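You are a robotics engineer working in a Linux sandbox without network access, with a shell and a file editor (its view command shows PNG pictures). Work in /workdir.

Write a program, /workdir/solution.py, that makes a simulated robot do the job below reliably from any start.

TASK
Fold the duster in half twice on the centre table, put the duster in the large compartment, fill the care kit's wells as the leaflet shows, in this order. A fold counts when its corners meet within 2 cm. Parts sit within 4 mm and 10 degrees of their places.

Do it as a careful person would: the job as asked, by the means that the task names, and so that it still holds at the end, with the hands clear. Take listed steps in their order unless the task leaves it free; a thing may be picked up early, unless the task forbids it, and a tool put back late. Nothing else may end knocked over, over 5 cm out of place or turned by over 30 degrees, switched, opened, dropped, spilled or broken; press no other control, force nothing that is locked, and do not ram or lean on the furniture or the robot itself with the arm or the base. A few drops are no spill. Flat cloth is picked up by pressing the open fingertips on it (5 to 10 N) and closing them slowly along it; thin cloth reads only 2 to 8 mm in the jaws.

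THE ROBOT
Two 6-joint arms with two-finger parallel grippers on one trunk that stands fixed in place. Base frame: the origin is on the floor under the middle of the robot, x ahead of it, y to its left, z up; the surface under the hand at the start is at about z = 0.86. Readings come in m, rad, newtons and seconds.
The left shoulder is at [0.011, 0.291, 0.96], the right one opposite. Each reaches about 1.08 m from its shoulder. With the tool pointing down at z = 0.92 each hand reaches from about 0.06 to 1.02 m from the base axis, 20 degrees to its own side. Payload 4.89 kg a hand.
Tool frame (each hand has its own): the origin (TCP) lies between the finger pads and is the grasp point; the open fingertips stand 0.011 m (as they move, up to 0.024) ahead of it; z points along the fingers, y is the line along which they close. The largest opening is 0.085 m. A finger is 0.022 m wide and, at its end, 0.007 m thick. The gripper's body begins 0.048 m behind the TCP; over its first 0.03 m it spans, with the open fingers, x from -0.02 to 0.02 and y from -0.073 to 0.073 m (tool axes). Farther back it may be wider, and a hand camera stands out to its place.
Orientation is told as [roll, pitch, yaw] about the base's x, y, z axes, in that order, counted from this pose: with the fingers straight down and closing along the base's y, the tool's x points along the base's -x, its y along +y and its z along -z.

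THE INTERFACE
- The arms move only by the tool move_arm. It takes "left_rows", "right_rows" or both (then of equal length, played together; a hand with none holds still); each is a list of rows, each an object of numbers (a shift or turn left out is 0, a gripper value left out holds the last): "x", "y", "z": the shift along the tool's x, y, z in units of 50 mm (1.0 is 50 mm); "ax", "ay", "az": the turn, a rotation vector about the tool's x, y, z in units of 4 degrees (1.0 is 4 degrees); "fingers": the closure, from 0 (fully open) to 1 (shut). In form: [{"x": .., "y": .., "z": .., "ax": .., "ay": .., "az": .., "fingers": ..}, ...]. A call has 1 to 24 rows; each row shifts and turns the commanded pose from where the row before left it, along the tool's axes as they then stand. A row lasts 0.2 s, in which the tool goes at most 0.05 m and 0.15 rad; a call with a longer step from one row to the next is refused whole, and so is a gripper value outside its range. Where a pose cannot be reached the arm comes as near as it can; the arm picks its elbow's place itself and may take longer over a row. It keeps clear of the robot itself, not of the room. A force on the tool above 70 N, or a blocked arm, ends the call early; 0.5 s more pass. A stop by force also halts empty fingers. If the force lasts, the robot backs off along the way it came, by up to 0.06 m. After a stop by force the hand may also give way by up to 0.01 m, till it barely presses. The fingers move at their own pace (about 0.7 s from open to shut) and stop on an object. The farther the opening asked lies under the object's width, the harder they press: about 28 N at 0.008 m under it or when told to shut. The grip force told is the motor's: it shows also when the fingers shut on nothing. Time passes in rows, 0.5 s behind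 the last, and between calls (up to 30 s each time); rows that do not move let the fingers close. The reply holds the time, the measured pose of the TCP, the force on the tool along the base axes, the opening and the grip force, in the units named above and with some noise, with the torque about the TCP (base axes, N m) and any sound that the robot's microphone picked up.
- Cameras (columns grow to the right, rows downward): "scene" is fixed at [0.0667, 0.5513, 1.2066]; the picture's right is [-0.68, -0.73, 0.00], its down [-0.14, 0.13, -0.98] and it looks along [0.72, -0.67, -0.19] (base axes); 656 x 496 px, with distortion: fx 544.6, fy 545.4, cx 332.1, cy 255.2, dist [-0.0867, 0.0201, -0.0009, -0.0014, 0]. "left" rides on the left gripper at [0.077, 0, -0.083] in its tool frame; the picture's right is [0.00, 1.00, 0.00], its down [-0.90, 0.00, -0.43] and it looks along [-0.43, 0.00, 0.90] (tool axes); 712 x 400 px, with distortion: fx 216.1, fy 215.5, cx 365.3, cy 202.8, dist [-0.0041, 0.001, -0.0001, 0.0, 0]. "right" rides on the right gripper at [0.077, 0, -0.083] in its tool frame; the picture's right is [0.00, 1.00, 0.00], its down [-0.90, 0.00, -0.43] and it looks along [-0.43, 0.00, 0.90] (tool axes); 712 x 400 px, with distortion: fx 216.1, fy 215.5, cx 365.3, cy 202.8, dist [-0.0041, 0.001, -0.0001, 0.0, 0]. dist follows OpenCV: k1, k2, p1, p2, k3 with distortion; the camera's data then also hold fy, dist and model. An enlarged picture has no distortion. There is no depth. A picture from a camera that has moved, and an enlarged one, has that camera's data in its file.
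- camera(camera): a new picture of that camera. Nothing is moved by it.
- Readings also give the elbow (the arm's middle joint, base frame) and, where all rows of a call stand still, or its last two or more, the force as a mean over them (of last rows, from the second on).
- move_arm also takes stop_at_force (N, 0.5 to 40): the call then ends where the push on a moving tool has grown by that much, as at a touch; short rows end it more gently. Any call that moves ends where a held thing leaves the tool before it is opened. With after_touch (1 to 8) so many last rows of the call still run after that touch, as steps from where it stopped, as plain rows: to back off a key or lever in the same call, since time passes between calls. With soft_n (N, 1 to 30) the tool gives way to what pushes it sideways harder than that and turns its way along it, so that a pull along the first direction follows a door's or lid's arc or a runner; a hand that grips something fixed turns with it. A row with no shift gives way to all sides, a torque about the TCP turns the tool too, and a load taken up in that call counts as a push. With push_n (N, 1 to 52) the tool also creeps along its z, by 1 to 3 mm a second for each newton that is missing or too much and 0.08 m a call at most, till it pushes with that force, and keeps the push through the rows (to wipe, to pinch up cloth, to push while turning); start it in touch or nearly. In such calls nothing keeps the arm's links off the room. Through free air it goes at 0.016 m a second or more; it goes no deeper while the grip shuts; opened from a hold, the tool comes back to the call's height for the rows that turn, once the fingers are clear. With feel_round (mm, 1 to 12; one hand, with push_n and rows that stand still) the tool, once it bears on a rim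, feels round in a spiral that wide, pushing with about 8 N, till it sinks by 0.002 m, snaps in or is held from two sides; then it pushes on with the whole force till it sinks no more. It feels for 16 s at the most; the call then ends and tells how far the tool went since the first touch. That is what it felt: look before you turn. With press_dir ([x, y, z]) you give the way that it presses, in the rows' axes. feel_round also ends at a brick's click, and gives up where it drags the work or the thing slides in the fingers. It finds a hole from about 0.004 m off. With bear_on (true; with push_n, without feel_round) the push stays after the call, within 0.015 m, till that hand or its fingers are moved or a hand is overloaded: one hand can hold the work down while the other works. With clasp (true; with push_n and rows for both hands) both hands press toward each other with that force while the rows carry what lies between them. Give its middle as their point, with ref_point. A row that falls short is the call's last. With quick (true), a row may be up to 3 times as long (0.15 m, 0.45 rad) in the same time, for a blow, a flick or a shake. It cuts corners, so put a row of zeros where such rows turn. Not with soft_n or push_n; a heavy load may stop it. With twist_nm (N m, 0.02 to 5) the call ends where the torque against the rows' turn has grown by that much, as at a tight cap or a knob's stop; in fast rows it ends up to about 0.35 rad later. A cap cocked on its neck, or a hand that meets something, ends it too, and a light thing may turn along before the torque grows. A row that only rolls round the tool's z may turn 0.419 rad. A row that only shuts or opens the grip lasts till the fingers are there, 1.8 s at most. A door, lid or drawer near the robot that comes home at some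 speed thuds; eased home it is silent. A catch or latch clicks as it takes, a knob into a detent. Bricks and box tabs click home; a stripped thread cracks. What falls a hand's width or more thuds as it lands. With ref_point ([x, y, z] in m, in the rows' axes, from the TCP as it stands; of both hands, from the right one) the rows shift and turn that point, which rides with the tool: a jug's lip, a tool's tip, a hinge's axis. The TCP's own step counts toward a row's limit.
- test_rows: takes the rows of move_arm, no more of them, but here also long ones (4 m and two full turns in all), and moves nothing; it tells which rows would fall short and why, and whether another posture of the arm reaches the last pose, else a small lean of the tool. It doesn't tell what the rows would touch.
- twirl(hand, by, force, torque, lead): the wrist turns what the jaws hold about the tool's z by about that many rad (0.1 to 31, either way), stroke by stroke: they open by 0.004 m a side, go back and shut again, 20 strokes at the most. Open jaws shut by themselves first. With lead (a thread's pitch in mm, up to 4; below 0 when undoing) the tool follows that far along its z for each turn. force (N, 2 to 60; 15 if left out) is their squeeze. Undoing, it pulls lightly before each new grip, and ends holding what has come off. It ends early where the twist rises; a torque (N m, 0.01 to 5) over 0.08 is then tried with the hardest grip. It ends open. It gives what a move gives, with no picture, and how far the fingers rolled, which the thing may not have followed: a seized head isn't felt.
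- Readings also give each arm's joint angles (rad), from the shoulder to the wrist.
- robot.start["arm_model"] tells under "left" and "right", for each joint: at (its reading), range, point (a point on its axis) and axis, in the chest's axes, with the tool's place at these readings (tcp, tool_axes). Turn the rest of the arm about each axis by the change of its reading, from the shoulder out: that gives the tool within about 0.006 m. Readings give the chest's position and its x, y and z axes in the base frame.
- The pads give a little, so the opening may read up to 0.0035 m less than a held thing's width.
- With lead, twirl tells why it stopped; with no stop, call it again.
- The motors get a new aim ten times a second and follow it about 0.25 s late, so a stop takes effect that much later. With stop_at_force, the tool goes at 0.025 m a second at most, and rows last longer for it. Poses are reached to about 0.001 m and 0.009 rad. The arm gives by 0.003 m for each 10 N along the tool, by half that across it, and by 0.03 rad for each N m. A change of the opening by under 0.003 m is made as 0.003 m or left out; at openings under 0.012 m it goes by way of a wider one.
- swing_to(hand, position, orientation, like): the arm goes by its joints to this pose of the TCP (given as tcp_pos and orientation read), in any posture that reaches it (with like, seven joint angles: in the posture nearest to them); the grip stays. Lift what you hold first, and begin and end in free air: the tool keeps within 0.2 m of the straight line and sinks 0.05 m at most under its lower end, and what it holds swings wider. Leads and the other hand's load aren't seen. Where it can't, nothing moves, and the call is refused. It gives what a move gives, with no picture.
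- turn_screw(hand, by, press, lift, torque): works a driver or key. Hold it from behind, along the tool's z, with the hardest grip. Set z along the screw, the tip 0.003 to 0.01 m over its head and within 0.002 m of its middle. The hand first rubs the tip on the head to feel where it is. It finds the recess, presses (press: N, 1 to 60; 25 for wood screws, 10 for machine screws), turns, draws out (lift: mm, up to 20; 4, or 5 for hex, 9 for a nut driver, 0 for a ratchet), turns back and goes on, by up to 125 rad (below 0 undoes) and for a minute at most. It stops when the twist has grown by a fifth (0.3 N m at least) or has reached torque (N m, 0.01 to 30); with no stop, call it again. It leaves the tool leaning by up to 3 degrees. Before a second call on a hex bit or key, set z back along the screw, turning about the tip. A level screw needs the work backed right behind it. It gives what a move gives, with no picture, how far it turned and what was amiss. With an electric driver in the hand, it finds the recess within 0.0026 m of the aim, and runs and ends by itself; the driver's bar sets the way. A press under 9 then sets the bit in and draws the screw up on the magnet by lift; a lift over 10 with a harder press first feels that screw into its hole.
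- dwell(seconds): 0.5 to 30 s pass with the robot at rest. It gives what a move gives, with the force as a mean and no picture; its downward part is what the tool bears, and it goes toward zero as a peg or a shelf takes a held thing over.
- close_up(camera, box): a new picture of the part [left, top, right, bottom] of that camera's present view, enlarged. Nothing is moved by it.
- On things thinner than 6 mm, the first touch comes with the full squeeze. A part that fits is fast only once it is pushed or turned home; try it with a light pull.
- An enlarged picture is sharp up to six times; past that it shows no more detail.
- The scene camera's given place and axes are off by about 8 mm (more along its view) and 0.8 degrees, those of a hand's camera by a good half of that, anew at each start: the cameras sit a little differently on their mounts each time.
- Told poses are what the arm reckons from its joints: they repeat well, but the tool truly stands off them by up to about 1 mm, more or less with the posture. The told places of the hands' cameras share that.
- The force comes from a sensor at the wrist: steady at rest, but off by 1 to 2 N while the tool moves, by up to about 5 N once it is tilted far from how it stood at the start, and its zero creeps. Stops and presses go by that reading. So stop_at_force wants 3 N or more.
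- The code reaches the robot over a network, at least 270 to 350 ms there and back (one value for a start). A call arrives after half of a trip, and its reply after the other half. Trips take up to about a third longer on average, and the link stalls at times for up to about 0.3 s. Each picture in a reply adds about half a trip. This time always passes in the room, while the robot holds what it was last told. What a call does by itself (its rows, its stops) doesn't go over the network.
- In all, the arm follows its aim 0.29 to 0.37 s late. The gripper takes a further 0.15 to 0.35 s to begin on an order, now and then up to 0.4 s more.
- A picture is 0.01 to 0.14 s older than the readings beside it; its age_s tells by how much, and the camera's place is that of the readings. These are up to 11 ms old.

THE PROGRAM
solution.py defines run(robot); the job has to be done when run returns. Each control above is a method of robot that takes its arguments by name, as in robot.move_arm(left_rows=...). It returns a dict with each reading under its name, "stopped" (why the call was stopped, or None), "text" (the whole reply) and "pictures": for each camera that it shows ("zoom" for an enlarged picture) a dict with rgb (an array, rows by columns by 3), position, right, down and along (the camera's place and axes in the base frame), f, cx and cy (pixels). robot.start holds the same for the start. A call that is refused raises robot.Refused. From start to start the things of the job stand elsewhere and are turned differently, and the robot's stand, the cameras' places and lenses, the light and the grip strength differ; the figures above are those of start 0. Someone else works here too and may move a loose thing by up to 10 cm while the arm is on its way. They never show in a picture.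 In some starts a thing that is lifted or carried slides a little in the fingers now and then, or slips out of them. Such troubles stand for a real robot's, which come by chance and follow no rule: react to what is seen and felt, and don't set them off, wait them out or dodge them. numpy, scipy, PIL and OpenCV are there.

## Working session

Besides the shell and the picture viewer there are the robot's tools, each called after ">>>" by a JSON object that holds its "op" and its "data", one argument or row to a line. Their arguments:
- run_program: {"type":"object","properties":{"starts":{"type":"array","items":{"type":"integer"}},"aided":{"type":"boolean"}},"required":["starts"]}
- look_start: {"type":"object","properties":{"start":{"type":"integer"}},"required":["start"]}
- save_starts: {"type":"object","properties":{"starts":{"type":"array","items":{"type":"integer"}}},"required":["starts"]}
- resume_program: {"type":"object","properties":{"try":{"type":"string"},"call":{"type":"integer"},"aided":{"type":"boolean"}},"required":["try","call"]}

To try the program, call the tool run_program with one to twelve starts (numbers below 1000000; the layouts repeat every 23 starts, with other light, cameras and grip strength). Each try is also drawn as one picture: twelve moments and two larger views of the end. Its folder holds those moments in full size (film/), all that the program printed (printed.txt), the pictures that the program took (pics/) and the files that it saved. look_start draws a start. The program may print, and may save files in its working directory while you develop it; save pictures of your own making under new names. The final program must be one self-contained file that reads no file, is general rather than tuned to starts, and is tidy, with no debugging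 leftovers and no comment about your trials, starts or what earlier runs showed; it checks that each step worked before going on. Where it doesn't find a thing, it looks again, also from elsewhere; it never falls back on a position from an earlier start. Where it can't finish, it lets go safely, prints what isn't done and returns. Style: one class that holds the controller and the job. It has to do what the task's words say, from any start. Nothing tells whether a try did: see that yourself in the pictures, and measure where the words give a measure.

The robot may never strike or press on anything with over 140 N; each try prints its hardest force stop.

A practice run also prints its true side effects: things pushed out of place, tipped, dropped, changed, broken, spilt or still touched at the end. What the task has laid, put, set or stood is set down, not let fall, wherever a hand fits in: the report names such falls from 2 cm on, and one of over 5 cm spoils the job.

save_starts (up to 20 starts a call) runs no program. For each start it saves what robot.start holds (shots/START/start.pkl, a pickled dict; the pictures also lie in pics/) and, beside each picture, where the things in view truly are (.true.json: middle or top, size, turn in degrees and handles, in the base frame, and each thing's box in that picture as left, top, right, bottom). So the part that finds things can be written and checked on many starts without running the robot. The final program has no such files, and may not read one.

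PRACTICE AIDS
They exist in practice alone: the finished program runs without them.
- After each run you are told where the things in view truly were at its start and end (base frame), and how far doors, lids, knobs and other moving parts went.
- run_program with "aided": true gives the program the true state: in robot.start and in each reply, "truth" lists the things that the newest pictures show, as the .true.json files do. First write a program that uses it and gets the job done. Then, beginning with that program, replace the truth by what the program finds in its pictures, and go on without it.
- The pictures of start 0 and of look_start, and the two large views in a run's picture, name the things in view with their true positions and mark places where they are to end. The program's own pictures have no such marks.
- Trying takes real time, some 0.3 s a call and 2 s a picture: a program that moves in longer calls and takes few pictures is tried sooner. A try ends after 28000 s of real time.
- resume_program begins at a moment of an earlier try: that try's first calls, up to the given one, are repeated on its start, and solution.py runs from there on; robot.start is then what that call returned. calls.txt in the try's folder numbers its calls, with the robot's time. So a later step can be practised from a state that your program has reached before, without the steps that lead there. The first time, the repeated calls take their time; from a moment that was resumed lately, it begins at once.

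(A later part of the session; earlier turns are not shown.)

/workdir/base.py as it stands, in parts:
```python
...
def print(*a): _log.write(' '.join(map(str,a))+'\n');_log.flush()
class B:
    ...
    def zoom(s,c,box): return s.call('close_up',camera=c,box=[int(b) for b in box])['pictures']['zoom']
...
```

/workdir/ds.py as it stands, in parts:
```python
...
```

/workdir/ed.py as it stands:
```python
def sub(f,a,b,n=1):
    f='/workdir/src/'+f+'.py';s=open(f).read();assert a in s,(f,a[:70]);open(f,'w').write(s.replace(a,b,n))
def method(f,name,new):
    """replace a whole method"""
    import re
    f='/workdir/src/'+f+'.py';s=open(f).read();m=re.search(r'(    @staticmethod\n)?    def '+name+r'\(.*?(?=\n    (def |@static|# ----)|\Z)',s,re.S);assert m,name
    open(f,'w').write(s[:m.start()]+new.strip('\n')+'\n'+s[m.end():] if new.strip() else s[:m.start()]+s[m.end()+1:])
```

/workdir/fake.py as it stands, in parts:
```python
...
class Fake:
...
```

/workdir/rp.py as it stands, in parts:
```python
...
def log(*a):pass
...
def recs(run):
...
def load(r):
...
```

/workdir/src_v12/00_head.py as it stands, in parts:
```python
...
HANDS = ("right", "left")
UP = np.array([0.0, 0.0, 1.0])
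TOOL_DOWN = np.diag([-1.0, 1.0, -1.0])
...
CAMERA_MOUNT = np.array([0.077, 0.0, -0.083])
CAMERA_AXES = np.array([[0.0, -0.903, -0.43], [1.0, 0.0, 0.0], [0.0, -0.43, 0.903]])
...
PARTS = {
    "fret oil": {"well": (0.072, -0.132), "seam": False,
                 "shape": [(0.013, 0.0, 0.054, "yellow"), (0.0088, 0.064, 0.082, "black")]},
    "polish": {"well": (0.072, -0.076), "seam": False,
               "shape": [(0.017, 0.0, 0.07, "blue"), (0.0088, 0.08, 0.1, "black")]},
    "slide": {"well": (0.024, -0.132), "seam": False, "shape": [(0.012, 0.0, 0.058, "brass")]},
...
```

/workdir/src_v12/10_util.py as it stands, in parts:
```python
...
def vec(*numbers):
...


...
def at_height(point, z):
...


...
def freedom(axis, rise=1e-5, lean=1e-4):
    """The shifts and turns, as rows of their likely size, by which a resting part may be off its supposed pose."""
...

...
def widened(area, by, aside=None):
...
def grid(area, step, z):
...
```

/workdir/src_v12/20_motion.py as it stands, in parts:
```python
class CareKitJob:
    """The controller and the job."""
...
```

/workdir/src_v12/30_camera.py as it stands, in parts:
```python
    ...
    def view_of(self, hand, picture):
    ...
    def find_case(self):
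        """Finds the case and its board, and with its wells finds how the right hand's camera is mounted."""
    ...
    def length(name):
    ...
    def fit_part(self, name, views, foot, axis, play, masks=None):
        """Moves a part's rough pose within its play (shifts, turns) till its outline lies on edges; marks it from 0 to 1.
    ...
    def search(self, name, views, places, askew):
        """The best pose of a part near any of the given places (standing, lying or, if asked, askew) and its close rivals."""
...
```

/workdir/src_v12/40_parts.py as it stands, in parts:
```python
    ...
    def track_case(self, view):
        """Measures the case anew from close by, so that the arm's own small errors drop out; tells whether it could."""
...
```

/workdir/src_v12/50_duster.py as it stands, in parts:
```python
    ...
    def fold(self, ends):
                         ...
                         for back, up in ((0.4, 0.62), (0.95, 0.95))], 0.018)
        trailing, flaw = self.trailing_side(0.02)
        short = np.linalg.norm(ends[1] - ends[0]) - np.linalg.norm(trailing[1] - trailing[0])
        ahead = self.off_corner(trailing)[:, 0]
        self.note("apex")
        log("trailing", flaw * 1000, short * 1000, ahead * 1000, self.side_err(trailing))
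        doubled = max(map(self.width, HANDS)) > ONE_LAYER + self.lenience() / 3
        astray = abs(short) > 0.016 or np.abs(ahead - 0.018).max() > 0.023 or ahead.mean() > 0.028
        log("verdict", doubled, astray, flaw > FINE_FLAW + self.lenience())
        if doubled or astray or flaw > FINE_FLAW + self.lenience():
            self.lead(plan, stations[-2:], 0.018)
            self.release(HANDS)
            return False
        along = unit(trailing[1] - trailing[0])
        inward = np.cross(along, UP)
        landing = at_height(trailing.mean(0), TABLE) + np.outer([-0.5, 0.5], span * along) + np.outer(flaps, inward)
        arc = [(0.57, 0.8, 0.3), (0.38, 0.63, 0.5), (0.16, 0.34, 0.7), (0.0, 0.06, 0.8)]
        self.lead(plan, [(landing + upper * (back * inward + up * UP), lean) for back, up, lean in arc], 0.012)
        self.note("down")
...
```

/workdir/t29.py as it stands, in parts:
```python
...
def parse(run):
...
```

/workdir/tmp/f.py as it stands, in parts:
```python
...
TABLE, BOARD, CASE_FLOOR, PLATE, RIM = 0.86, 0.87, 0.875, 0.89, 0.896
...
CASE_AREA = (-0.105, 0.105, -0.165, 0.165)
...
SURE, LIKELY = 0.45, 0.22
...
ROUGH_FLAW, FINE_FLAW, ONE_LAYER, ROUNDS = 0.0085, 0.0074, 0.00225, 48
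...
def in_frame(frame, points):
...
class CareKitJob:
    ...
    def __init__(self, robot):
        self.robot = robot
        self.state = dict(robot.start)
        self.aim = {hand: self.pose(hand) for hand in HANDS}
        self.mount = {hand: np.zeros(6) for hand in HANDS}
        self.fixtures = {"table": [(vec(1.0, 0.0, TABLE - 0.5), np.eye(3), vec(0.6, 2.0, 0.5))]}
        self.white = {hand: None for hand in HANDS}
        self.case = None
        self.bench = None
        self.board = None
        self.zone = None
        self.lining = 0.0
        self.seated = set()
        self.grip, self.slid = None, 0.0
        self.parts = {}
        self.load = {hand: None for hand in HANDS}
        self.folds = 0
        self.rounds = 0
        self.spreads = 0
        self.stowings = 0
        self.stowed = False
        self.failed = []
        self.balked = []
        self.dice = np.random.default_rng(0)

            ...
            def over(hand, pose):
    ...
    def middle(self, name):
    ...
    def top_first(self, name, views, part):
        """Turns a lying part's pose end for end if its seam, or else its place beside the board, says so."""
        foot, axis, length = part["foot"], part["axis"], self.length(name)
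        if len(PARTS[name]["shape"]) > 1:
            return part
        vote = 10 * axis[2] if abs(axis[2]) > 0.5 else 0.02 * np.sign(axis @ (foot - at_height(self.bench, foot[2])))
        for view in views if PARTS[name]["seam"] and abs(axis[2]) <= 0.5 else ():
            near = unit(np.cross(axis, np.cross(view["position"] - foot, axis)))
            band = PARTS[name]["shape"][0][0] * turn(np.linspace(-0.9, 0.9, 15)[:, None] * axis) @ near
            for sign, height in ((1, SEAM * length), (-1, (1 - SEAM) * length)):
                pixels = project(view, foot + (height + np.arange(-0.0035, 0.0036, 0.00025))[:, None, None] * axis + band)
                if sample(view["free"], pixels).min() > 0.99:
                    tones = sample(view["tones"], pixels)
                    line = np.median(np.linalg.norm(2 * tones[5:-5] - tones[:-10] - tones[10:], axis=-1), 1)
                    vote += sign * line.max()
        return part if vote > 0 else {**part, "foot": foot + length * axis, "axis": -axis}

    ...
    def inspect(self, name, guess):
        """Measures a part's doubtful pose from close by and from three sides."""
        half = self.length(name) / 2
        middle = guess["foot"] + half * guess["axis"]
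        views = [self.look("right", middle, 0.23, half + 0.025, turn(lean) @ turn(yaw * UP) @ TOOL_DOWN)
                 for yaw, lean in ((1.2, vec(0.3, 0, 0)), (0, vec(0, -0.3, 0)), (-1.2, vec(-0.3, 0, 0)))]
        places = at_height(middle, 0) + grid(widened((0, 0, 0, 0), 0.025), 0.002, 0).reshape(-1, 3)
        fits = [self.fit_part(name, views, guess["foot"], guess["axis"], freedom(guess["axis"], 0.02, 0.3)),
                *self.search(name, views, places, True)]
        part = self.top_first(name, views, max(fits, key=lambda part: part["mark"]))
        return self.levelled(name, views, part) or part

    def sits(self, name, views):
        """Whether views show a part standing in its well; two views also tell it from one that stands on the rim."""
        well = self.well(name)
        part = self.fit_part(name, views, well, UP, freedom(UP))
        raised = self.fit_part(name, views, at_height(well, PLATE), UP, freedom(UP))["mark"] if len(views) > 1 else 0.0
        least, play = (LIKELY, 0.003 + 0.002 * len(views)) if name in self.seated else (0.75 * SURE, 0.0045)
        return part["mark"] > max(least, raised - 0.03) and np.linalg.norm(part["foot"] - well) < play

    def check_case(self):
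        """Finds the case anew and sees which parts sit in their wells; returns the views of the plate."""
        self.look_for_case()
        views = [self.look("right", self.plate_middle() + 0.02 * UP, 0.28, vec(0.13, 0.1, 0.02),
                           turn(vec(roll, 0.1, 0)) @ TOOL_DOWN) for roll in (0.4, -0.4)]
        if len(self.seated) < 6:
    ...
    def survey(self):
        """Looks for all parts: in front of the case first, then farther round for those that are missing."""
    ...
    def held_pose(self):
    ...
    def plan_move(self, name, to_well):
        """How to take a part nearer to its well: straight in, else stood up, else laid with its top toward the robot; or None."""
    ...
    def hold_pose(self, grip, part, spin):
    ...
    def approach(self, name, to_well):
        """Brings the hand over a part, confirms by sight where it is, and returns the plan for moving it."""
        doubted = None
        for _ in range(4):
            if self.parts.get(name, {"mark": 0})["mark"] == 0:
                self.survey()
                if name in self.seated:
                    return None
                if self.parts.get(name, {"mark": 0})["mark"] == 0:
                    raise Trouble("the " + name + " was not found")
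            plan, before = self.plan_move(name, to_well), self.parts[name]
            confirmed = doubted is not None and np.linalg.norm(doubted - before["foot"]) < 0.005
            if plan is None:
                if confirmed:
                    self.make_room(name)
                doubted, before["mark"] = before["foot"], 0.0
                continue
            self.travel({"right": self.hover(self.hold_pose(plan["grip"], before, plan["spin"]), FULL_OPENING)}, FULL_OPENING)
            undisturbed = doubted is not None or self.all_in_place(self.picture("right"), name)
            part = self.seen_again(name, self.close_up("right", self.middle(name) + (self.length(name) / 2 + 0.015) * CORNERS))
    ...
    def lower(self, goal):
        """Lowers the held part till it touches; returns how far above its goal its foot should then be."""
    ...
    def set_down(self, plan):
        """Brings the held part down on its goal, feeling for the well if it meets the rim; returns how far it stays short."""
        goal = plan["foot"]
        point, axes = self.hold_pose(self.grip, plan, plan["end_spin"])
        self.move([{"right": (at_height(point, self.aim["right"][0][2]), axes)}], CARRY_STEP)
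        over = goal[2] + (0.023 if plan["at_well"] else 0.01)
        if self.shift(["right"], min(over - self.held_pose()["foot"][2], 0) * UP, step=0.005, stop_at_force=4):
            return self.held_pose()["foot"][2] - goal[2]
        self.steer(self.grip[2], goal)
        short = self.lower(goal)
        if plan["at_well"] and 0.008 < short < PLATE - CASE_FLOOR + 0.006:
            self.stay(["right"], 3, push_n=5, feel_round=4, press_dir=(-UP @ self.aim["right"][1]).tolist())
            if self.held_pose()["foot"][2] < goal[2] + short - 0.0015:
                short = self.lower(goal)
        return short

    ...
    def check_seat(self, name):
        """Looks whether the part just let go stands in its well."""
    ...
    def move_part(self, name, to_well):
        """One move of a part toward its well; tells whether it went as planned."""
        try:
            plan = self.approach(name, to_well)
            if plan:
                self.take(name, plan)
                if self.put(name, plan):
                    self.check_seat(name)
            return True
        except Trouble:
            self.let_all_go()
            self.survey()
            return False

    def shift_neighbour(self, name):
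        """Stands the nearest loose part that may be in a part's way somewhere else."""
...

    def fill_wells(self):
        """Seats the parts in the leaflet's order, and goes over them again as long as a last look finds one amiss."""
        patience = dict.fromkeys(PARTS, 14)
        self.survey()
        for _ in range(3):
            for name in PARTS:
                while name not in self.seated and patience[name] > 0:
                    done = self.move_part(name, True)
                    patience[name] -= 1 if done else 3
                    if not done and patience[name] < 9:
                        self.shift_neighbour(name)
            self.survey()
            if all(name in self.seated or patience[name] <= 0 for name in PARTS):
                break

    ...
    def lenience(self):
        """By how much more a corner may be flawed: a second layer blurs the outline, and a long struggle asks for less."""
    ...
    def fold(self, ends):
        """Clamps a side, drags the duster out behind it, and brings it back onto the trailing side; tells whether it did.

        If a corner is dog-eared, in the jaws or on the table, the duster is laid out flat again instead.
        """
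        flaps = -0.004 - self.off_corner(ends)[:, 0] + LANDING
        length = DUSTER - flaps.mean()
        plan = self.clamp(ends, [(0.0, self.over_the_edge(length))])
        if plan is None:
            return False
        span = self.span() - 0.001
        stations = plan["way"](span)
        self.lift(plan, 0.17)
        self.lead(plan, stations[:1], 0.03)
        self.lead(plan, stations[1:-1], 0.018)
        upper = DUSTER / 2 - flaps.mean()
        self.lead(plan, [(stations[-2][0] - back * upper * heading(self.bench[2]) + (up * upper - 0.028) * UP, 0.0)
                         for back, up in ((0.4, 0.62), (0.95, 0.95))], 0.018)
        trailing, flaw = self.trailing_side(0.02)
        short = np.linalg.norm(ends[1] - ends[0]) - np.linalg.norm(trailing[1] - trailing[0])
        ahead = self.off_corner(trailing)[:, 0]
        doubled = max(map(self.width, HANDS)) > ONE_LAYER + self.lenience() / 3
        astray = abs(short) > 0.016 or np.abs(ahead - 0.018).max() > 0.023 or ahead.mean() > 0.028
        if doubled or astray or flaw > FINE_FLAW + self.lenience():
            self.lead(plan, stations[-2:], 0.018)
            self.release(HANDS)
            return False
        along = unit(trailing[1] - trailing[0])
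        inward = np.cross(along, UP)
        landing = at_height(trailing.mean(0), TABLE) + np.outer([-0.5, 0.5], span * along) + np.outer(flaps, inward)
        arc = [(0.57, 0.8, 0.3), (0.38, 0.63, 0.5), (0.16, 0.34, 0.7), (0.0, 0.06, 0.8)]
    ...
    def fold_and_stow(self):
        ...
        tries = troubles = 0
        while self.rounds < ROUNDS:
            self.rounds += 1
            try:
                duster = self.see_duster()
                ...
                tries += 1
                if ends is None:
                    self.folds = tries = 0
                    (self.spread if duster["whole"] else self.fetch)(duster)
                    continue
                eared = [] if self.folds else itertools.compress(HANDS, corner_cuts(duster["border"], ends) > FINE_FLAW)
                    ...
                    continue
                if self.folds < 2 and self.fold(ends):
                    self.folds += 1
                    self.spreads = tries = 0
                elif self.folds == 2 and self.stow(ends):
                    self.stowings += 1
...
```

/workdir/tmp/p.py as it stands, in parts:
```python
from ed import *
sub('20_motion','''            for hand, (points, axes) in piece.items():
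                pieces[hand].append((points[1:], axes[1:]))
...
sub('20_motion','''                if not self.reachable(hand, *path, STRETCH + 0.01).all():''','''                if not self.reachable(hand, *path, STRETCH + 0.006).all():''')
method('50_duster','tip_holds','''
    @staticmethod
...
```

View /workdir/v/a.png

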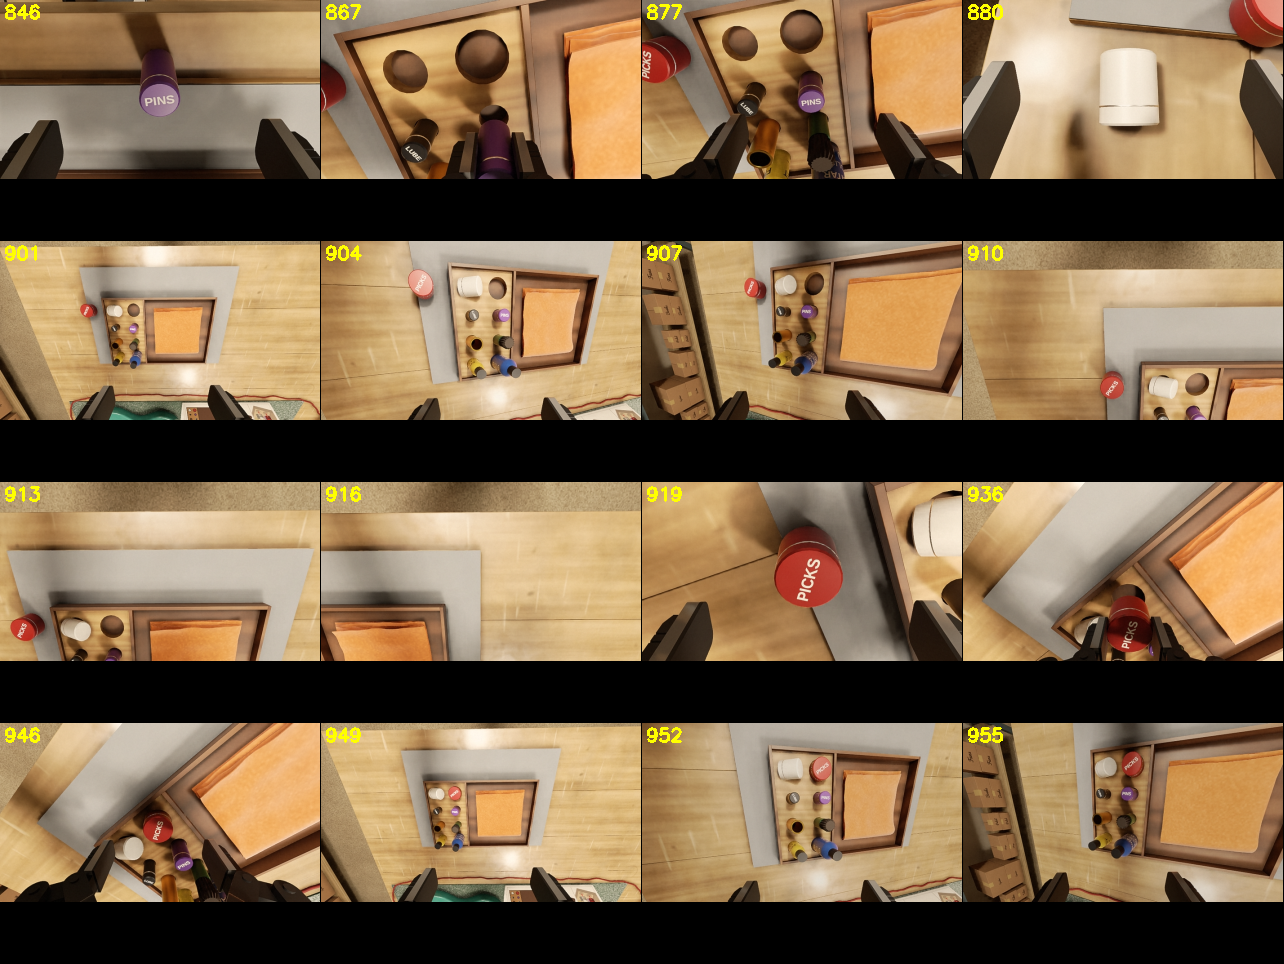

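```bash
cd /workdir; python3 - <<'E'
import glob,re,collections,numpy as np
M=collections.defaultdict(list)
for f in sorted(glob.glob('runs/04[67]*/log.txt')+glob.glob('runs/03[0-6]*/log.txt')):
    L=open(f).read().split('\n')
    S=[re.match(r'\s*(\d+) sits (.*?) (\d) ([\d.]+) ([\d.]+)',l) for l in L];S=[m for m in S if m]
    if not any('FINISHED 8' in l for l in L):continue
    for m in S[-8:]:M[m[2],2].append(float(m[4]))
    for m in S:
        if m[3]=='1':M[m[2],1].append(float(m[4]))
for k in sorted(M,key=lambda k:k[::-1]):print(k,len(M[k]),np.percentile(M[k],[0,5,25,50,90]).round(2))
E
cat > un.py <<'E'
# offline views of an unaided run
from rp import *
import json
def job_for(aided,case=None):
    r=next(q for q in recs(aided) if q['job'].get('zone') is not None);j,_=load(r);j.parts={};j.grip=None;j.mount={h:np.zeros(6) for h in HANDS};return j
def view(j,RUN,n,hand='right',opening=0.085):
    p=glob.glob('runs/%s/pics/%03d_*.json'%(RUN,n))[0];d=json.load(open(p));d['rgb']=cv2.imread(p[:-4]+'png')[...,::-1]
    told=np.column_stack([d['right'],d['down'],d['along']]);ax=told@CAMERA_AXES.T
    j.state[hand+'_tcp_pos']=vec(*d['position'])-ax@CAMERA_MOUNT;j.state[hand+'_orientation']=Rotation.from_matrix(ax@TOOL_DOWN.T).as_euler('xyz');j.state[hand+'_grip_width']=opening
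    if 'dist' in d:d['dist']=np.array(d['dist'])
    return j.view_of(hand,d)
E
sed -n 180,221p src/30_camera.py; grep -n "def freedom" -A10 src/10_util.py; sed -n 283,299p src/30_camera.py
python3 -c "
import cv2,numpy as np
a=cv2.imread('runs/048_start125/pics/952_zoom.png')[60:160,260:400];b=cv2.imread('runs/048_start125/pics/955_zoom.png')[50:150,260:400];c=cv2.imread('runs/048_start125/pics/910_zoom.png')[280:380,370:510]
cv2.imwrite('v/a.png',cv2.resize(np.hstack([a,b,c]),None,fx=3,fy=3,interpolation=cv2.INTER_CUBIC))"
```

```text
('brush', 1) 24 [0.24 0.29 0.32 0.37 0.4 ]
('fret oil', 1) 24 [0.69 0.7  0.72 0.73 0.76]
('lube stick', 1) 24 [0.56 0.57 0.6  0.64 0.68]
('pick tin', 1) 24 [0.45 0.46 0.89 0.91 0.93]
('pin tube', 1) 24 [0.67 0.68 0.71 0.73 0.75]
('polish', 1) 24 [0.3  0.53 0.67 0.7  0.72]
('slide', 1) 24 [0.67 0.67 0.7  0.76 0.85]
('wax pot', 1) 24 [0.8  0.81 0.83 0.84 0.85]
('brush', 2) 24 [0.38 0.4  0.41 0.43 0.46]
('fret oil', 2) 24 [0.46 0.48 0.54 0.57 0.61]
('lube stick', 2) 24 [0.29 0.41 0.46 0.51 0.62]
('pick tin', 2) 24 [0.75 0.8  0.81 0.84 0.9 ]
('pin tube', 2) 24 [0.65 0.66 0.68 0.7  0.71]
('polish', 2) 24 [0.36 0.43 0.48 0.52 0.59]
('slide', 2) 24 [0.35 0.44 0.54 0.64 0.71]
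('wax pot', 2) 24 [0.9  0.9  0.91 0.91 0.94]

    def look_for_case(self):
        """Finds the case from high above and returns the view that shows it."""
        last = [] if self.case is None else [self.case + vec(-0.03, 0, 0)]
        for place in last + [(0.76, -0.2), (0.85, 0.0), (0.8, -0.45)]:
            wide = self.look("right", at_height(place, TABLE), 0.45, vec(0.25, 0.4 if last else 0.5, 0))
            fit, case = self.spot_case(wide)
            log("spot", fit, case)
            if fit > 0.51:
                if self.case is None or np.abs((case - self.case) * vec(1, 1, 0.15)).max() > 0.007:
                    self.set_case(self.fit_case([wide], case)[0])
                return wide
        raise Trouble("the care kit was not found")

    def find_case(self):
        """Finds the case and its board, and with its wells finds how the right hand's camera is mounted."""
        self.fixtures["unseen"] = [UNSEEN]
        wide = self.look_for_case()
        views = [self.look("right", self.plate_middle(), distance, vec(0.11, 0.07, 0),
                           turn(vec(roll, pitch, 0)) @ turn(yaw * UP) @ TOOL_DOWN)
                 for yaw, pitch, roll, distance in ((1.4, 0, 0.3, 0.25), (0.6, 0.35, -0.25, 0.33), (0, -0.35, 0, 0.23),
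                                                    (-1.4, 0, -0.3, 0.25), (0, 0.15, 0, 0.23))]
        self.set_case(self.fit_mount("right", views + [wide], 0.1))
        self.balance(self.developed(wide))
        self.find_board(self.developed(wide))

    def support(self, points, margin=0.0):
        """The height of the surface under points."""
        local = in_frame(self.case, points)
        return np.select([inside(local, PLATE_AREA), inside(local, CASE_AREA),
                          inside(in_frame(self.bench, points), self.board, margin)],
                         [PLATE, CASE_FLOOR + self.lining, BOARD], TABLE)

    # ---- finding the parts ----

    @staticmethod
    def length(name):
        return PARTS[name]["shape"][-1][2]

    def middle(self, name):
        return self.parts[name]["foot"] + self.parts[name]["axis"] * self.length(name) / 2

83:def freedom(axis, rise=1e-5, lean=1e-4):
84-    """The shifts and turns, as rows of their likely size, by which a resting part may be off its supposed pose."""
85-    if axis[2] > 0.99:
86-        return np.diag([0.02, 0.02, rise]), lean * np.eye(3)[:2]
87-    tipping = unit(np.cross(axis, UP))
88-    return np.diag([0.02, 0.02, rise]), np.array([lean * tipping, 0.15 * np.cross(axis, tipping)])
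89-
90-
91-def inside(points, area, margin=0.0):
92-    near, far, right, left = area
93-    return ((points[..., 0] > near - margin) & (points[..., 0] < far + margin)
                                   / scales[index] for index, local, edges, normals in seen])

        for reach in (0.005, 0.003, 0.002, 0.001):
            centre, turned, shifted = posed(values)
            seen, columns = [], []
            for index, (view, mask, scale) in enumerate(zip(shifted, masks, scales)):
                for colour, (points,), (pixels,), (normals,), (share,) in self.outlines(
                        name, view, (centre - half * turned @ axis)[None], (turned @ axis)[None], 16):
                    rough = 0.0007 * (colour == "bristle")
                    edges, steepness = nearest_edges(view["tones"], pixels, normals, max(1.5, (reach + rough) * scale),
                                                     likeness(view, colour), 0.0012 * scale)
                    tint = sample(likeness(view, colour), (edges - 0.0012 * scale * normals)[None])[0]
                    seen.append((index, (points - centre) @ turned, edges, normals))
                    columns.append([share * (sample(mask, pixels[None])[0] > 0.99), 0 * share + rough,
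                                    np.minimum(steepness / (0.2 * COLOURS[colour][3]), 1) * (0.5 + 0.5 * tint)])
            shares, roughness, trusts = np.hstack(columns)
            for _ in range(3):
```

View /workdir/v/a.png

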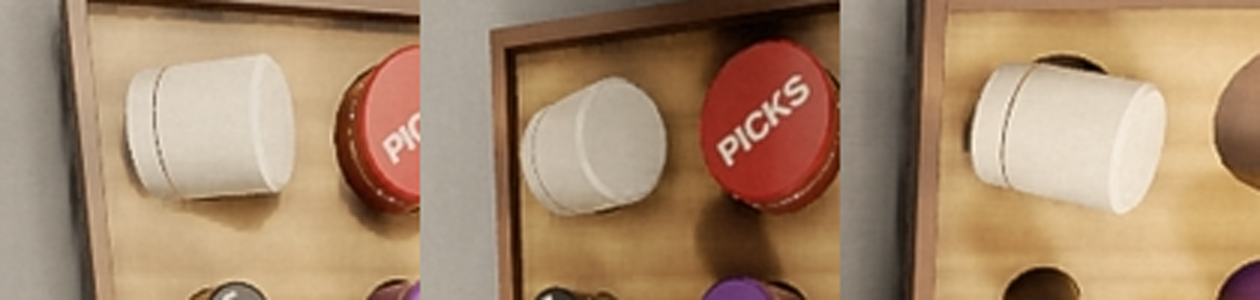

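```bash
cd /workdir; cat >> un.py <<'E'
def calibrated(RUN):
    j=CareKitJob(_F if 0 else fake.Fake(0));N=sorted(int(p.split('/')[-1].split('_')[0]) for p in glob.glob('runs/%s/pics/*zoom.json'%RUN))[:6]
    it=iter(N);j.look=lambda hand,*a,**k:view(j,RUN,next(it));j.find_case();del j.fixtures['unseen'];return j
def seat_all(j,names=PARTS):
    j.seated=set(names);j.parts={n:{'foot':j.well(n),'axis':UP,'mark':1.0} for n in names}
E
cat > t46.py <<'E'
from un import *
import time
def alts(j,name,V):
    well=j.well(name);half=j.length(name)/2;t=time.time()
    p=j.fit_part(name,V,well,UP,freedom(UP))
    places=at_height(well,0)+grid(widened((0,0,0,0),0.024),0.003,0).reshape(-1,3)
    R=j.search(name,V,places,True)
    f=j.fit_part(name,V,well,UP,freedom(UP,0.005,0.2))
    d=lambda q:'%.2f tilt %d off %s'%(q['mark'],np.degrees(np.arccos(min(q['axis'][2],1))),((q['foot']+half*q['axis']-well-half*UP)*1000).round().astype(int).tolist())
    return '%-10s %d up %s | free %s | %s  %.1fs'%(name,len(V),d(p),d(f),d(R[0]) if R else '',time.time()-t)
if __name__=='__main__':
    for RUN,sets in(('048_start125',[(952,955)]),('048_start129',[(708,712)])):
        j=calibrated(RUN);seat_all(j);print(RUN,j.case)
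        for s in sets:
            V=[view(j,RUN,n) for n in s]
            for n in PARTS:print(alts(j,n,V))
    seat_all(j,list(PARTS)[:3]);print(alts(j,'slide',[view(j,RUN,515)]))
E
python3 t46.py
```

```text
048_start125 [ 0.77889337 -0.32094894  0.00231703]
fret oil   2 up 0.61 tilt 0 off [1, 0, 0] | free 0.61 tilt 0 off [1, 0, 0] | 0.36 tilt 2 off [0, 1, 18]  1.3s
polish     2 up 0.58 tilt 0 off [0, 1, 0] | free 0.56 tilt 1 off [1, 1, 0] | 0.33 tilt 20 off [0, -13, 9]  1.2s
slide      2 up 0.79 tilt 0 off [0, 0, 0] | free 0.75 tilt 2 off [1, 1, 0] | 0.64 tilt 3 off [0, 0, 6]  0.5s
brush      2 up 0.42 tilt 0 off [-1, 0, 0] | free 0.48 tilt 8 off [1, -4, -3] | 0.42 tilt 13 off [1, -1, 13]  1.1s
lube stick 2 up 0.49 tilt 0 off [0, 0, 0] | free 0.51 tilt 6 off [0, 3, 0] | 0.53 tilt 6 off [0, 1, 4]  0.5s
pin tube   2 up 0.69 tilt 0 off [1, -1, 0] | free 0.72 tilt 1 off [0, 0, 0] | 0.54 tilt 16 off [0, -4, 7]  0.6s
wax pot    2 up 0.39 tilt 0 off [2, -1, 0] | free 0.40 tilt 5 off [2, 0, 2] | 0.79 tilt 58 off [1, 1, 6]  0.6s
pick tin   2 up 0.80 tilt 0 off [0, 0, 0] | free 0.81 tilt 4 off [-1, 0, 0] | 0.49 tilt 17 off [-1, 0, 7]  0.7s
048_start129 [ 0.82807934 -0.12063737  0.00653816]
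fret oil   2 up 0.23 tilt 0 off [3, 0, 0] | free 0.20 tilt 4 off [2, -1, -2] | 0.44 tilt 30 off [0, -1, 5]  1.2s
polish     2 up 0.54 tilt 0 off [0, -1, 0] | free 0.53 tilt 0 off [0, -1, -1] | 0.32 tilt 19 off [3, -4, 11]  1.2s
slide      2 up 0.21 tilt 0 off [1, -1, 0] | free 0.26 tilt 6 off [0, -3, -5] | 0.53 tilt 56 off [12, 0, 0]  0.5s
brush      2 up 0.47 tilt 0 off [-1, 0, 0] | free 0.51 tilt 8 off [3, -3, -3] | 0.47 tilt 37 off [13, -12, 5]  1.2s
lube stick 2 up 0.67 tilt 0 off [-2, 0, 0] | free 0.72 tilt 3 off [0, 0, 0] | 0.77 tilt 3 off [-1, -1, 3]  0.5s
pin tube   2 up 0.69 tilt 0 off [-1, 0, 0] | free 0.71 tilt 2 off [0, -1, -1] | 0.53 tilt 23 off [5, -4, 5]  0.5s
wax pot    2 up 0.94 tilt 0 off [0, 0, 0] | free 0.95 tilt 1 off [0, 0, 0] | 0.53 tilt 12 off [-2, 7, 14]  0.6s
pick tin   2 up 0.87 tilt 0 off [-1, 0, 0] | free 0.91 tilt 1 off [-1, 0, 0] | 0.53 tilt 16 off [-2, 0, 7]  0.6s
slide      1 up 0.33 tilt 0 off [3, 1, 0] | free 0.31 tilt 1 off [4, 1, -3] | 0.67 tilt 57 off [12, 1, -1]  0.3s
```

```bash
cd /workdir; cat > t47.py <<'E'
from rp import *
import os
from multiprocessing import Pool
def gap(j,name,V):
    well=j.well(name);p=j.fit_part(name,V,well,UP,freedom(UP))
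    R=j.search(name,V,at_height(well,0)+grid(widened((0,0,0,0),0.024),0.003,0).reshape(-1,3),True)
    R=[q for q in R if q['axis'][2]<0.94]
    return (round(float(R[0]['mark']-p['mark']),2) if R else -1,name,len(V),round(float(p['mark']),2),int(np.degrees(np.arccos(R[0]['axis'][2]))) if R else 0)
def one(run):
    out=[];pair=[]
    for r in recs(run):
        if 'check_seat' in r['by'][:2]:
            j,v=load(r);name=list(j.parts)[-1];j.seated.add(name);j.track_case(v);out.append(gap(j,name,[v])+(run,))
        if any('check_case' in b for b in r['by']) or '<listcomp>' in r['by']:pair=(pair+[r])[-2:]
    j,v=load(pair[1]);V=[load(pair[0])[1],v]
    if len(j.seated)==8:out+=[gap(j,n,V)+(run,) for n in PARTS]
    return out
if __name__=='__main__':
    R=[os.path.basename(d) for d in sorted(glob.glob('runs/04[67]_*'))]
    with Pool(2) as p:D=sum(p.map(one,R),[])
    for k in(1,2):
        E=sorted([d for d in D if d[2]==k],reverse=True);print(k,len(E))
        for e in E[:9]:print('  ',e)
E
time python3 t47.py
```

```text
1 112
   (0.33, 'brush', 1, 0.29, 21, '046_start1012')
   (0.32, 'brush', 1, 0.37, 22, '047_start2018')
   (0.3, 'brush', 1, 0.32, 23, '047_start64')
   (0.27, 'lube stick', 1, 0.58, 25, '047_start1012')
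   (0.22, 'lube stick', 1, 0.71, 24, '046_start1025')
   (0.21, 'brush', 1, 0.38, 20, '046_start74')
   (0.2, 'pin tube', 1, 0.73, 39, '046_start1025')
   (0.2, 'lube stick', 1, 0.62, 22, '047_start74')
   (0.17, 'lube stick', 1, 0.67, 25, '047_start66')
2 112
   (0.09, 'lube stick', 2, 0.3, 24, '046_start2018')
   (0.07, 'lube stick', 2, 0.55, 20, '047_start1012')
   (0.04, 'lube stick', 2, 0.46, 21, '046_start1041')
   (0.03, 'lube stick', 2, 0.47, 20, '047_start64')
   (-0.0, 'pin tube', 2, 0.69, 19, '046_start1041')
   (-0.01, 'brush', 2, 0.41, 22, '046_start66')
   (-0.02, 'brush', 2, 0.43, 26, '046_start1025')
   (-0.03, 'lube stick', 2, 0.6, 41, '047_start66')
   (-0.03, 'brush', 2, 0.47, 32, '046_start54')
real	1m25.770s
user	2m18.924s
sys	0m6.039s
```

```bash
cd /workdir; cat > tmp/a.py <<'E'
from ed import *
method('30_camera','sits','''
    def sits(self, name, views):
        """Whether views show a part standing in its well, not toppled over it; two also tell it from one on the rim."""
        well = self.well(name)
        part = self.fit_part(name, views, well, UP, freedom(UP))
        raised = self.fit_part(name, views, at_height(well, PLATE), UP, freedom(UP))["mark"] if len(views) > 1 else 0.0
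        log("sits", name, len(views), part["mark"], raised, (part["foot"] - well) * 1000)
        least, play = (LIKELY, 0.003 + 0.002 * len(views)) if name in self.seated else (0.75 * SURE, 0.0045)
        if part["mark"] <= max(least, raised - 0.03) or np.linalg.norm(part["foot"] - well) >= play:
            return False
        return not any(rival["axis"][2] < (0.94 if len(views) > 1 else 0.8) and rival["mark"] > part["mark"] + 0.15
                       for rival in self.search(name, views, places_round(well), True))
''')
sub('30_camera','''        places = at_height(middle, 0) + grid(widened((0, 0, 0, 0), 0.025), 0.002, 0).reshape(-1, 3)
''','')
sub('30_camera','*self.search(name, views, places, True)]','*self.search(name, views, places_round(middle), True)]')
sub('10_util','def inside(points','''def places_round(point):
    """A fine grid of places on the floor under a point."""
    return at_height(point, 0) + grid(widened((0, 0, 0, 0), 0.025), 0.002, 0).reshape(-1, 3)


def inside(points''')
sub('30_camera','''        """Turns a lying part's pose end for end if its seam, or else its place beside the board, says so."""''',
'''        """Turns a part's pose end for end if its seam, or else its slope or its place beside the board, says so."""''')
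sub('30_camera','''        vote = 10 * axis[2] if abs(axis[2]) > 0.5 else 0.02 * np.sign(axis @ (foot - at_height(self.bench, foot[2])))
        for view in views if PARTS[name]["seam"] and abs(axis[2]) <= 0.5 else ():''','''        vote = 0.3 * axis[2] if abs(axis[2]) > 0.5 else 0.02 * np.sign(axis @ (foot - at_height(self.bench, foot[2])))
        for view in views if PARTS[name]["seam"] and abs(axis[2]) < 0.8 else ():''')
sub('30_camera','''                    vote += sign * line.max()
''','''                    log("seam", name, sign, line.max())
                    vote += sign * line.max()
''')
sub('40_parts','''            plan, before = self.plan_move(name, to_well), self.parts[name]
''','''            fallen_in = inside(in_frame(self.case, self.middle(name)), CASE_AREA)
            plan, before = self.plan_move(name, to_well and not fallen_in), self.parts[name]
''')
sub('40_parts','''        """Brings the hand over a part, confirms by sight where it is, and returns the plan for moving it."""''',
'''        """Brings the hand over a part, confirms by sight where it is, and returns the plan for moving it.

        The pose of a part that has fallen into the case is too unsure to take it straight to its well.
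        """''')
sub('40_parts','''            if self.held_pose()["foot"][2] < goal[2] + short - 0.0015:
                short = self.lower(goal)
''','''            if self.held_pose()["foot"][2] < goal[2] + short - 0.0015 and self.lower(goal) < short - 0.007:
                short = self.held_pose()["foot"][2] - goal[2]
''')
sub('40_parts','''                    self.check_seat(name)
''','''                    self.check_seat(name)
                elif plan["at_well"]:
                    self.survey()
''')
method('40_parts','fill_wells','''
    def clear_well(self, name):
        """Stands loose parts that lie over a part's well, or lean into the room above it, somewhere else."""
        for other in [other for other in self.parts if other != name]:
            if other in self.parts and other not in self.seated and self.parts[other]["mark"] > 0:
                line = self.parts[other]["foot"] + np.outer(np.linspace(0, self.length(other), 9), self.parts[other]["axis"])
                room = PARTS[name]["shape"][0][0] + PARTS[other]["shape"][0][0] + 0.004
                if np.linalg.norm(at_height(line.T, 0 * line[:, 2]).T - at_height(self.well(name), 0), axis=1).min() < room:
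                    log("BLOCKS", other, name)
                    if self.move_part(other, False):
                        self.survey()

    def fill_wells(self):
        """Seats the parts in the leaflet's order, and goes over them again as long as a last look finds one amiss."""
        self.survey()
        for allowance in (14, 8, 5):
            for name in PARTS:
                patience = allowance
                while name not in self.seated and patience > 0:
                    self.clear_well(name)
                    done = name in self.seated or self.move_part(name, True)
                    patience -= 1 if done else 3
                    if not done and patience < 9:
                        self.shift_neighbour(name)
            self.survey()
            if len(self.seated) == len(PARTS):
                break
''')
sub('40_parts','''np.linalg.norm(at_height(line.T, 0 * line[:, 2]).T - at_height(self.well(name), 0), axis=1).min() < room''','''np.linalg.norm((line - self.well(name))[:, :2], axis=1).min() < room''')
sub('50_duster','''        If a corner is dog-eared, in the jaws or on the table, the duster is laid out flat again instead.
''','''        If a corner is dog-eared, in the jaws or on the table, the duster is laid out flat again instead. The side that
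        trailed is then the next to be clamped; if it was seen to be sound, a thick reading in the jaws is passed over.
''')
sub('50_duster','''        doubled = max(map(self.width, HANDS)) > ONE_LAYER + self.lenience() / 3
''','''        doubled = not self.seen_sound and max(map(self.width, HANDS)) > ONE_LAYER + self.lenience() / 3
''')
sub('50_duster','''        log("verdict", doubled, astray, flaw > FINE_FLAW + self.lenience())
        if doubled or astray or flaw > FINE_FLAW + self.lenience():
''','''        self.seen_sound = flaw < FINE_FLAW + self.lenience()
        log("verdict", doubled, astray, not self.seen_sound)
        if doubled or astray or not self.seen_sound:
''')
sub('50_duster','''                    self.folds += 1
''','''                    self.folds += 1
                    self.seen_sound = False
''')
sub('50_duster','''                    self.folds = tries = 0
''','''                    self.folds = tries = 0
                    self.seen_sound = False
''')
sub('20_motion','''        self.rounds = 0
''','''        self.seen_sound = False
        self.rounds = 0
''')
E
PYTHONPATH=.:$PYTHONPATH python3 tmp/a.py; python3 fin.py tmp/f.py; cat > t48.py <<'E'
from un import *
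import rp
rp.log=lambda *a:print(*[np.round(x,3) if not isinstance(x,str) else x for x in a])
j=calibrated('048_start125');seat_all(j,list(PARTS)[:6]);R='048_start125'
V=[view(j,R,n) for n in(904,907)];print('sits',j.sits('wax pot',V));V+=[view(j,R,910),view(j,R,913)]
p=j.search('wax pot',V,places_round(j.well('wax pot')),True)[0];print(p)
q=j.top_first('wax pot',V,p);print(q);j.parts['wax pot']=q
j.parts['pick tin']={'foot':vec(.707,-.53,.87),'axis':UP,'mark':1};j.zone=0
t=time.time();pl=j.plan_move('wax pot',False);print(pl,time.time()-t)
if pl:print(j.hold_pose(pl['grip'],q,pl['spin']))
R='048_start129';j=calibrated(R);seat_all(j);V=[view(j,R,n) for n in(708,712)]
print({n:j.sits(n,V) for n in PARTS})
V=[view(j,R,n) for n in(746,749,752)];j.seated-={'slide','fret oil'};j.parts['slide']['mark']=0;j.parts['fret oil']['mark']=0
for n in('fret oil','slide'):
    p=j.search(n,V,places_round(j.well(n)),True)[0];j.parts[n]=j.top_first(n,V,p);print(n,j.parts[n],j.well(n))
j.move_part=lambda *a:print('move',a,j.plan_move(*a))
j.clear_well('fret oil')
E
python3 t48.py 2>&1 | grep -v "^sits [a-z]* [a-z]* *[12]\|^spot"
```

```text
undefined self.: set()
attrs never read: set()
2200 lines; longest 130 over 130: 0 over 120: 85 []
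mount right [0.975 0.975 0.975] [-2.468  2.992  0.764  2.589 -3.673  4.901] [ 778.893 -320.949    2.317]
sits False
{'foot': array([ 0.70737958, -0.46720313,  0.88924583]), 'axis': array([0.03427865, 0.84702396, 0.53044829]), 'mark': np.float64(0.773246525111366), 'visible': np.float64(3.920480149238559)}
seam wax pot 1 0.006
seam wax pot -1 0.295
seam wax pot 1 0.008
seam wax pot -1 0.057
seam wax pot 1 0.007
seam wax pot -1 0.348
seam wax pot 1 0.006
seam wax pot -1 0.221
{'foot': array([ 0.70861361, -0.43671026,  0.90834196]), 'axis': array([-0.03427865, -0.84702396, -0.53044829]), 'mark': np.float64(0.773246525111366), 'visible': np.float64(3.920480149238559)}
{'cost': np.float64(2.93897281956871), 'grip': (np.float64(1.150595714594046), np.float64(1.8325957145940461), array([-0.00965926,  0.        ,  0.02005467]), array([0.96592583, 0.        , 0.25881905])), 'spin': np.float64(3.316125578789226), 'at_well': False, 'foot': array([ 0.79550966, -0.58691115,  0.875     ]), 'axis': array([-0.99999732, -0.00231703, -0.        ]), 'end_spin': np.float64(3.141592653589793)} 0.9757487773895264
(array([ 0.7042149 , -0.45147903,  0.92440514]), array([[-0.08348452, -0.98027764,  0.1791259 ],
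       [-0.95143876,  0.13185814,  0.27816851],
       [-0.29630158, -0.14720456, -0.94368225]]))
mount right [0.97  0.97  0.969] [ 4.042  1.46  -5.668  3.9    1.493 -4.248] [ 828.079 -120.637    6.538]
{'fret oil': True, 'polish': True, 'slide': False, 'brush': True, 'lube stick': True, 'pin tube': True, 'wax pot': True, 'pick tin': True}
fret oil {'foot': array([ 0.91043212, -0.25255916,  0.88752207]), 'axis': array([-0.02438299,  0.0072975 ,  0.99967606]), 'mark': np.float64(0.4006454779693161), 'visible': np.float64(2.823293932688758)} [ 0.90094083 -0.25216381  0.875     ]
slide {'foot': array([ 0.8420748 , -0.25204768,  0.88531846]), 'axis': array([0.76472922, 0.00360889, 0.64434168]), 'mark': np.float64(0.6777309468578968), 'visible': np.float64(2.607271522189117)} [ 0.85294186 -0.25247764  0.875     ]
BLOCKS slide fret oil
move ('slide', False) {'cost': np.float64(0.6653184480844097), 'grip': (np.float64(0.2531018366025518), np.float64(0.7853981633974483), array([0.02687006, 0.        , 0.04508434]), array([-0.70710678,  0.        , -0.70710678])), 'spin': np.float64(0.17453292519943295), 'at_well': False, 'foot': array([ 0.83934752, -0.31456785,  0.87      ]), 'axis': array([0., 0., 1.]), 'end_spin': np.float64(3.141592653589793)}
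```

```bash
cd /workdir && mkdir -p src_v13 && cp src/* src_v13/ && python3 fin.py && cp solution.py final_v4.py && wc -l solution.py && python3 -c "import ast;ast.parse(open('solution.py').read())" && md5sum solution.py final_v4.py && diff final_v3.py final_v4.py | head -300
```

```text
undefined self.: set()
attrs never read: set()
2200 lines; longest 130 over 130: 0 over 120: 85 []
2200 solution.py
a0b4a60ae8bc21f5f7370cbb7249fca8  solution.py
a0b4a60ae8bc21f5f7370cbb7249fca8  final_v4.py
182a183,187
> def places_round(point):
>     """A fine grid of places on the floor under a point."""
>     return at_height(point, 0) + grid(widened((0, 0, 0, 0), 0.025), 0.002, 0).reshape(-1, 3)
> 
> 
389a395
>         self.seen_sound = False
1024c1030
<         """Turns a lying part's pose end for end if its seam, or else its place beside the board, says so."""
---
>         """Turns a part's pose end for end if its seam, or else its slope or its place beside the board, says so."""
1028,1029c1034,1035
<         vote = 10 * axis[2] if abs(axis[2]) > 0.5 else 0.02 * np.sign(axis @ (foot - at_height(self.bench, foot[2])))
<         for view in views if PARTS[name]["seam"] and abs(axis[2]) <= 0.5 else ():
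---
>         vote = 0.3 * axis[2] if abs(axis[2]) > 0.5 else 0.02 * np.sign(axis @ (foot - at_height(self.bench, foot[2])))
>         for view in views if PARTS[name]["seam"] and abs(axis[2]) < 0.8 else ():
1062d1067
<         places = at_height(middle, 0) + grid(widened((0, 0, 0, 0), 0.025), 0.002, 0).reshape(-1, 3)
1064c1069
<                 *self.search(name, views, places, True)]
---
>                 *self.search(name, views, places_round(middle), True)]
1069c1074
<         """Whether views show a part standing in its well; two views also tell it from one that stands on the rim."""
---
>         """Whether views show a part standing in its well, not toppled over it; two also tell it from one on the rim."""
1074c1079,1082
<         return part["mark"] > max(least, raised - 0.03) and np.linalg.norm(part["foot"] - well) < play
---
>         if part["mark"] <= max(least, raised - 0.03) or np.linalg.norm(part["foot"] - well) >= play:
>             return False
>         return not any(rival["axis"][2] < (0.94 if len(views) > 1 else 0.8) and rival["mark"] > part["mark"] + 0.15
>                        for rival in self.search(name, views, places_round(well), True))
1289c1297,1300
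<         """Brings the hand over a part, confirms by sight where it is, and returns the plan for moving it."""
---
>         """Brings the hand over a part, confirms by sight where it is, and returns the plan for moving it.
> 
>         The pose of a part that has fallen into the case is too unsure to take it straight to its well.
>         """
1298c1309,1310
<             plan, before = self.plan_move(name, to_well), self.parts[name]
---
>             fallen_in = inside(in_frame(self.case, self.middle(name)), CASE_AREA)
>             plan, before = self.plan_move(name, to_well and not fallen_in), self.parts[name]
1452,1453c1464,1465
<             if self.held_pose()["foot"][2] < goal[2] + short - 0.0015:
<                 short = self.lower(goal)
---
>             if self.held_pose()["foot"][2] < goal[2] + short - 0.0015 and self.lower(goal) < short - 0.007:
>                 short = self.held_pose()["foot"][2] - goal[2]
1505a1518,1519
>                 elif plan["at_well"]:
>                     self.survey()
1518a1533,1542
>     def clear_well(self, name):
>         """Stands loose parts that lie over a part's well, or lean into the room above it, somewhere else."""
>         for other in [other for other in self.parts if other != name]:
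>             if other in self.parts and other not in self.seated and self.parts[other]["mark"] > 0:
>                 line = self.parts[other]["foot"] + np.outer(np.linspace(0, self.length(other), 9), self.parts[other]["axis"])
>                 room = PARTS[name]["shape"][0][0] + PARTS[other]["shape"][0][0] + 0.004
>                 if np.linalg.norm((line - self.well(name))[:, :2], axis=1).min() < room:
>                     if self.move_part(other, False):
>                         self.survey()
> 
1521d1544
<         patience = dict.fromkeys(PARTS, 14)
1523c1546
<         for _ in range(3):
---
>         for allowance in (14, 8, 5):
1525,1528c1548,1553
<                 while name not in self.seated and patience[name] > 0:
<                     done = self.move_part(name, True)
<                     patience[name] -= 1 if done else 3
<                     if not done and patience[name] < 9:
---
>                 patience = allowance
>                 while name not in self.seated and patience > 0:
>                     self.clear_well(name)
>                     done = name in self.seated or self.move_part(name, True)
>                     patience -= 1 if done else 3
>                     if not done and patience < 9:
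1531c1556
<             if all(name in self.seated or patience[name] <= 0 for name in PARTS):
---
>             if len(self.seated) == len(PARTS):
2034c2059,2060
<         If a corner is dog-eared, in the jaws or on the table, the duster is laid out flat again instead.
---
>         If a corner is dog-eared, in the jaws or on the table, the duster is laid out flat again instead. The side that
>         trailed is then the next to be clamped; if it was seen to be sound, a thick reading in the jaws is passed over.
2052c2078
<         doubled = max(map(self.width, HANDS)) > ONE_LAYER + self.lenience() / 3
---
>         doubled = not self.seen_sound and max(map(self.width, HANDS)) > ONE_LAYER + self.lenience() / 3
2054c2080,2081
<         if doubled or astray or flaw > FINE_FLAW + self.lenience():
---
>         self.seen_sound = flaw < FINE_FLAW + self.lenience()
>         if doubled or astray or not self.seen_sound:
2104a2132
>                     self.seen_sound = False
2112a2141
>                     self.seen_sound = False
```

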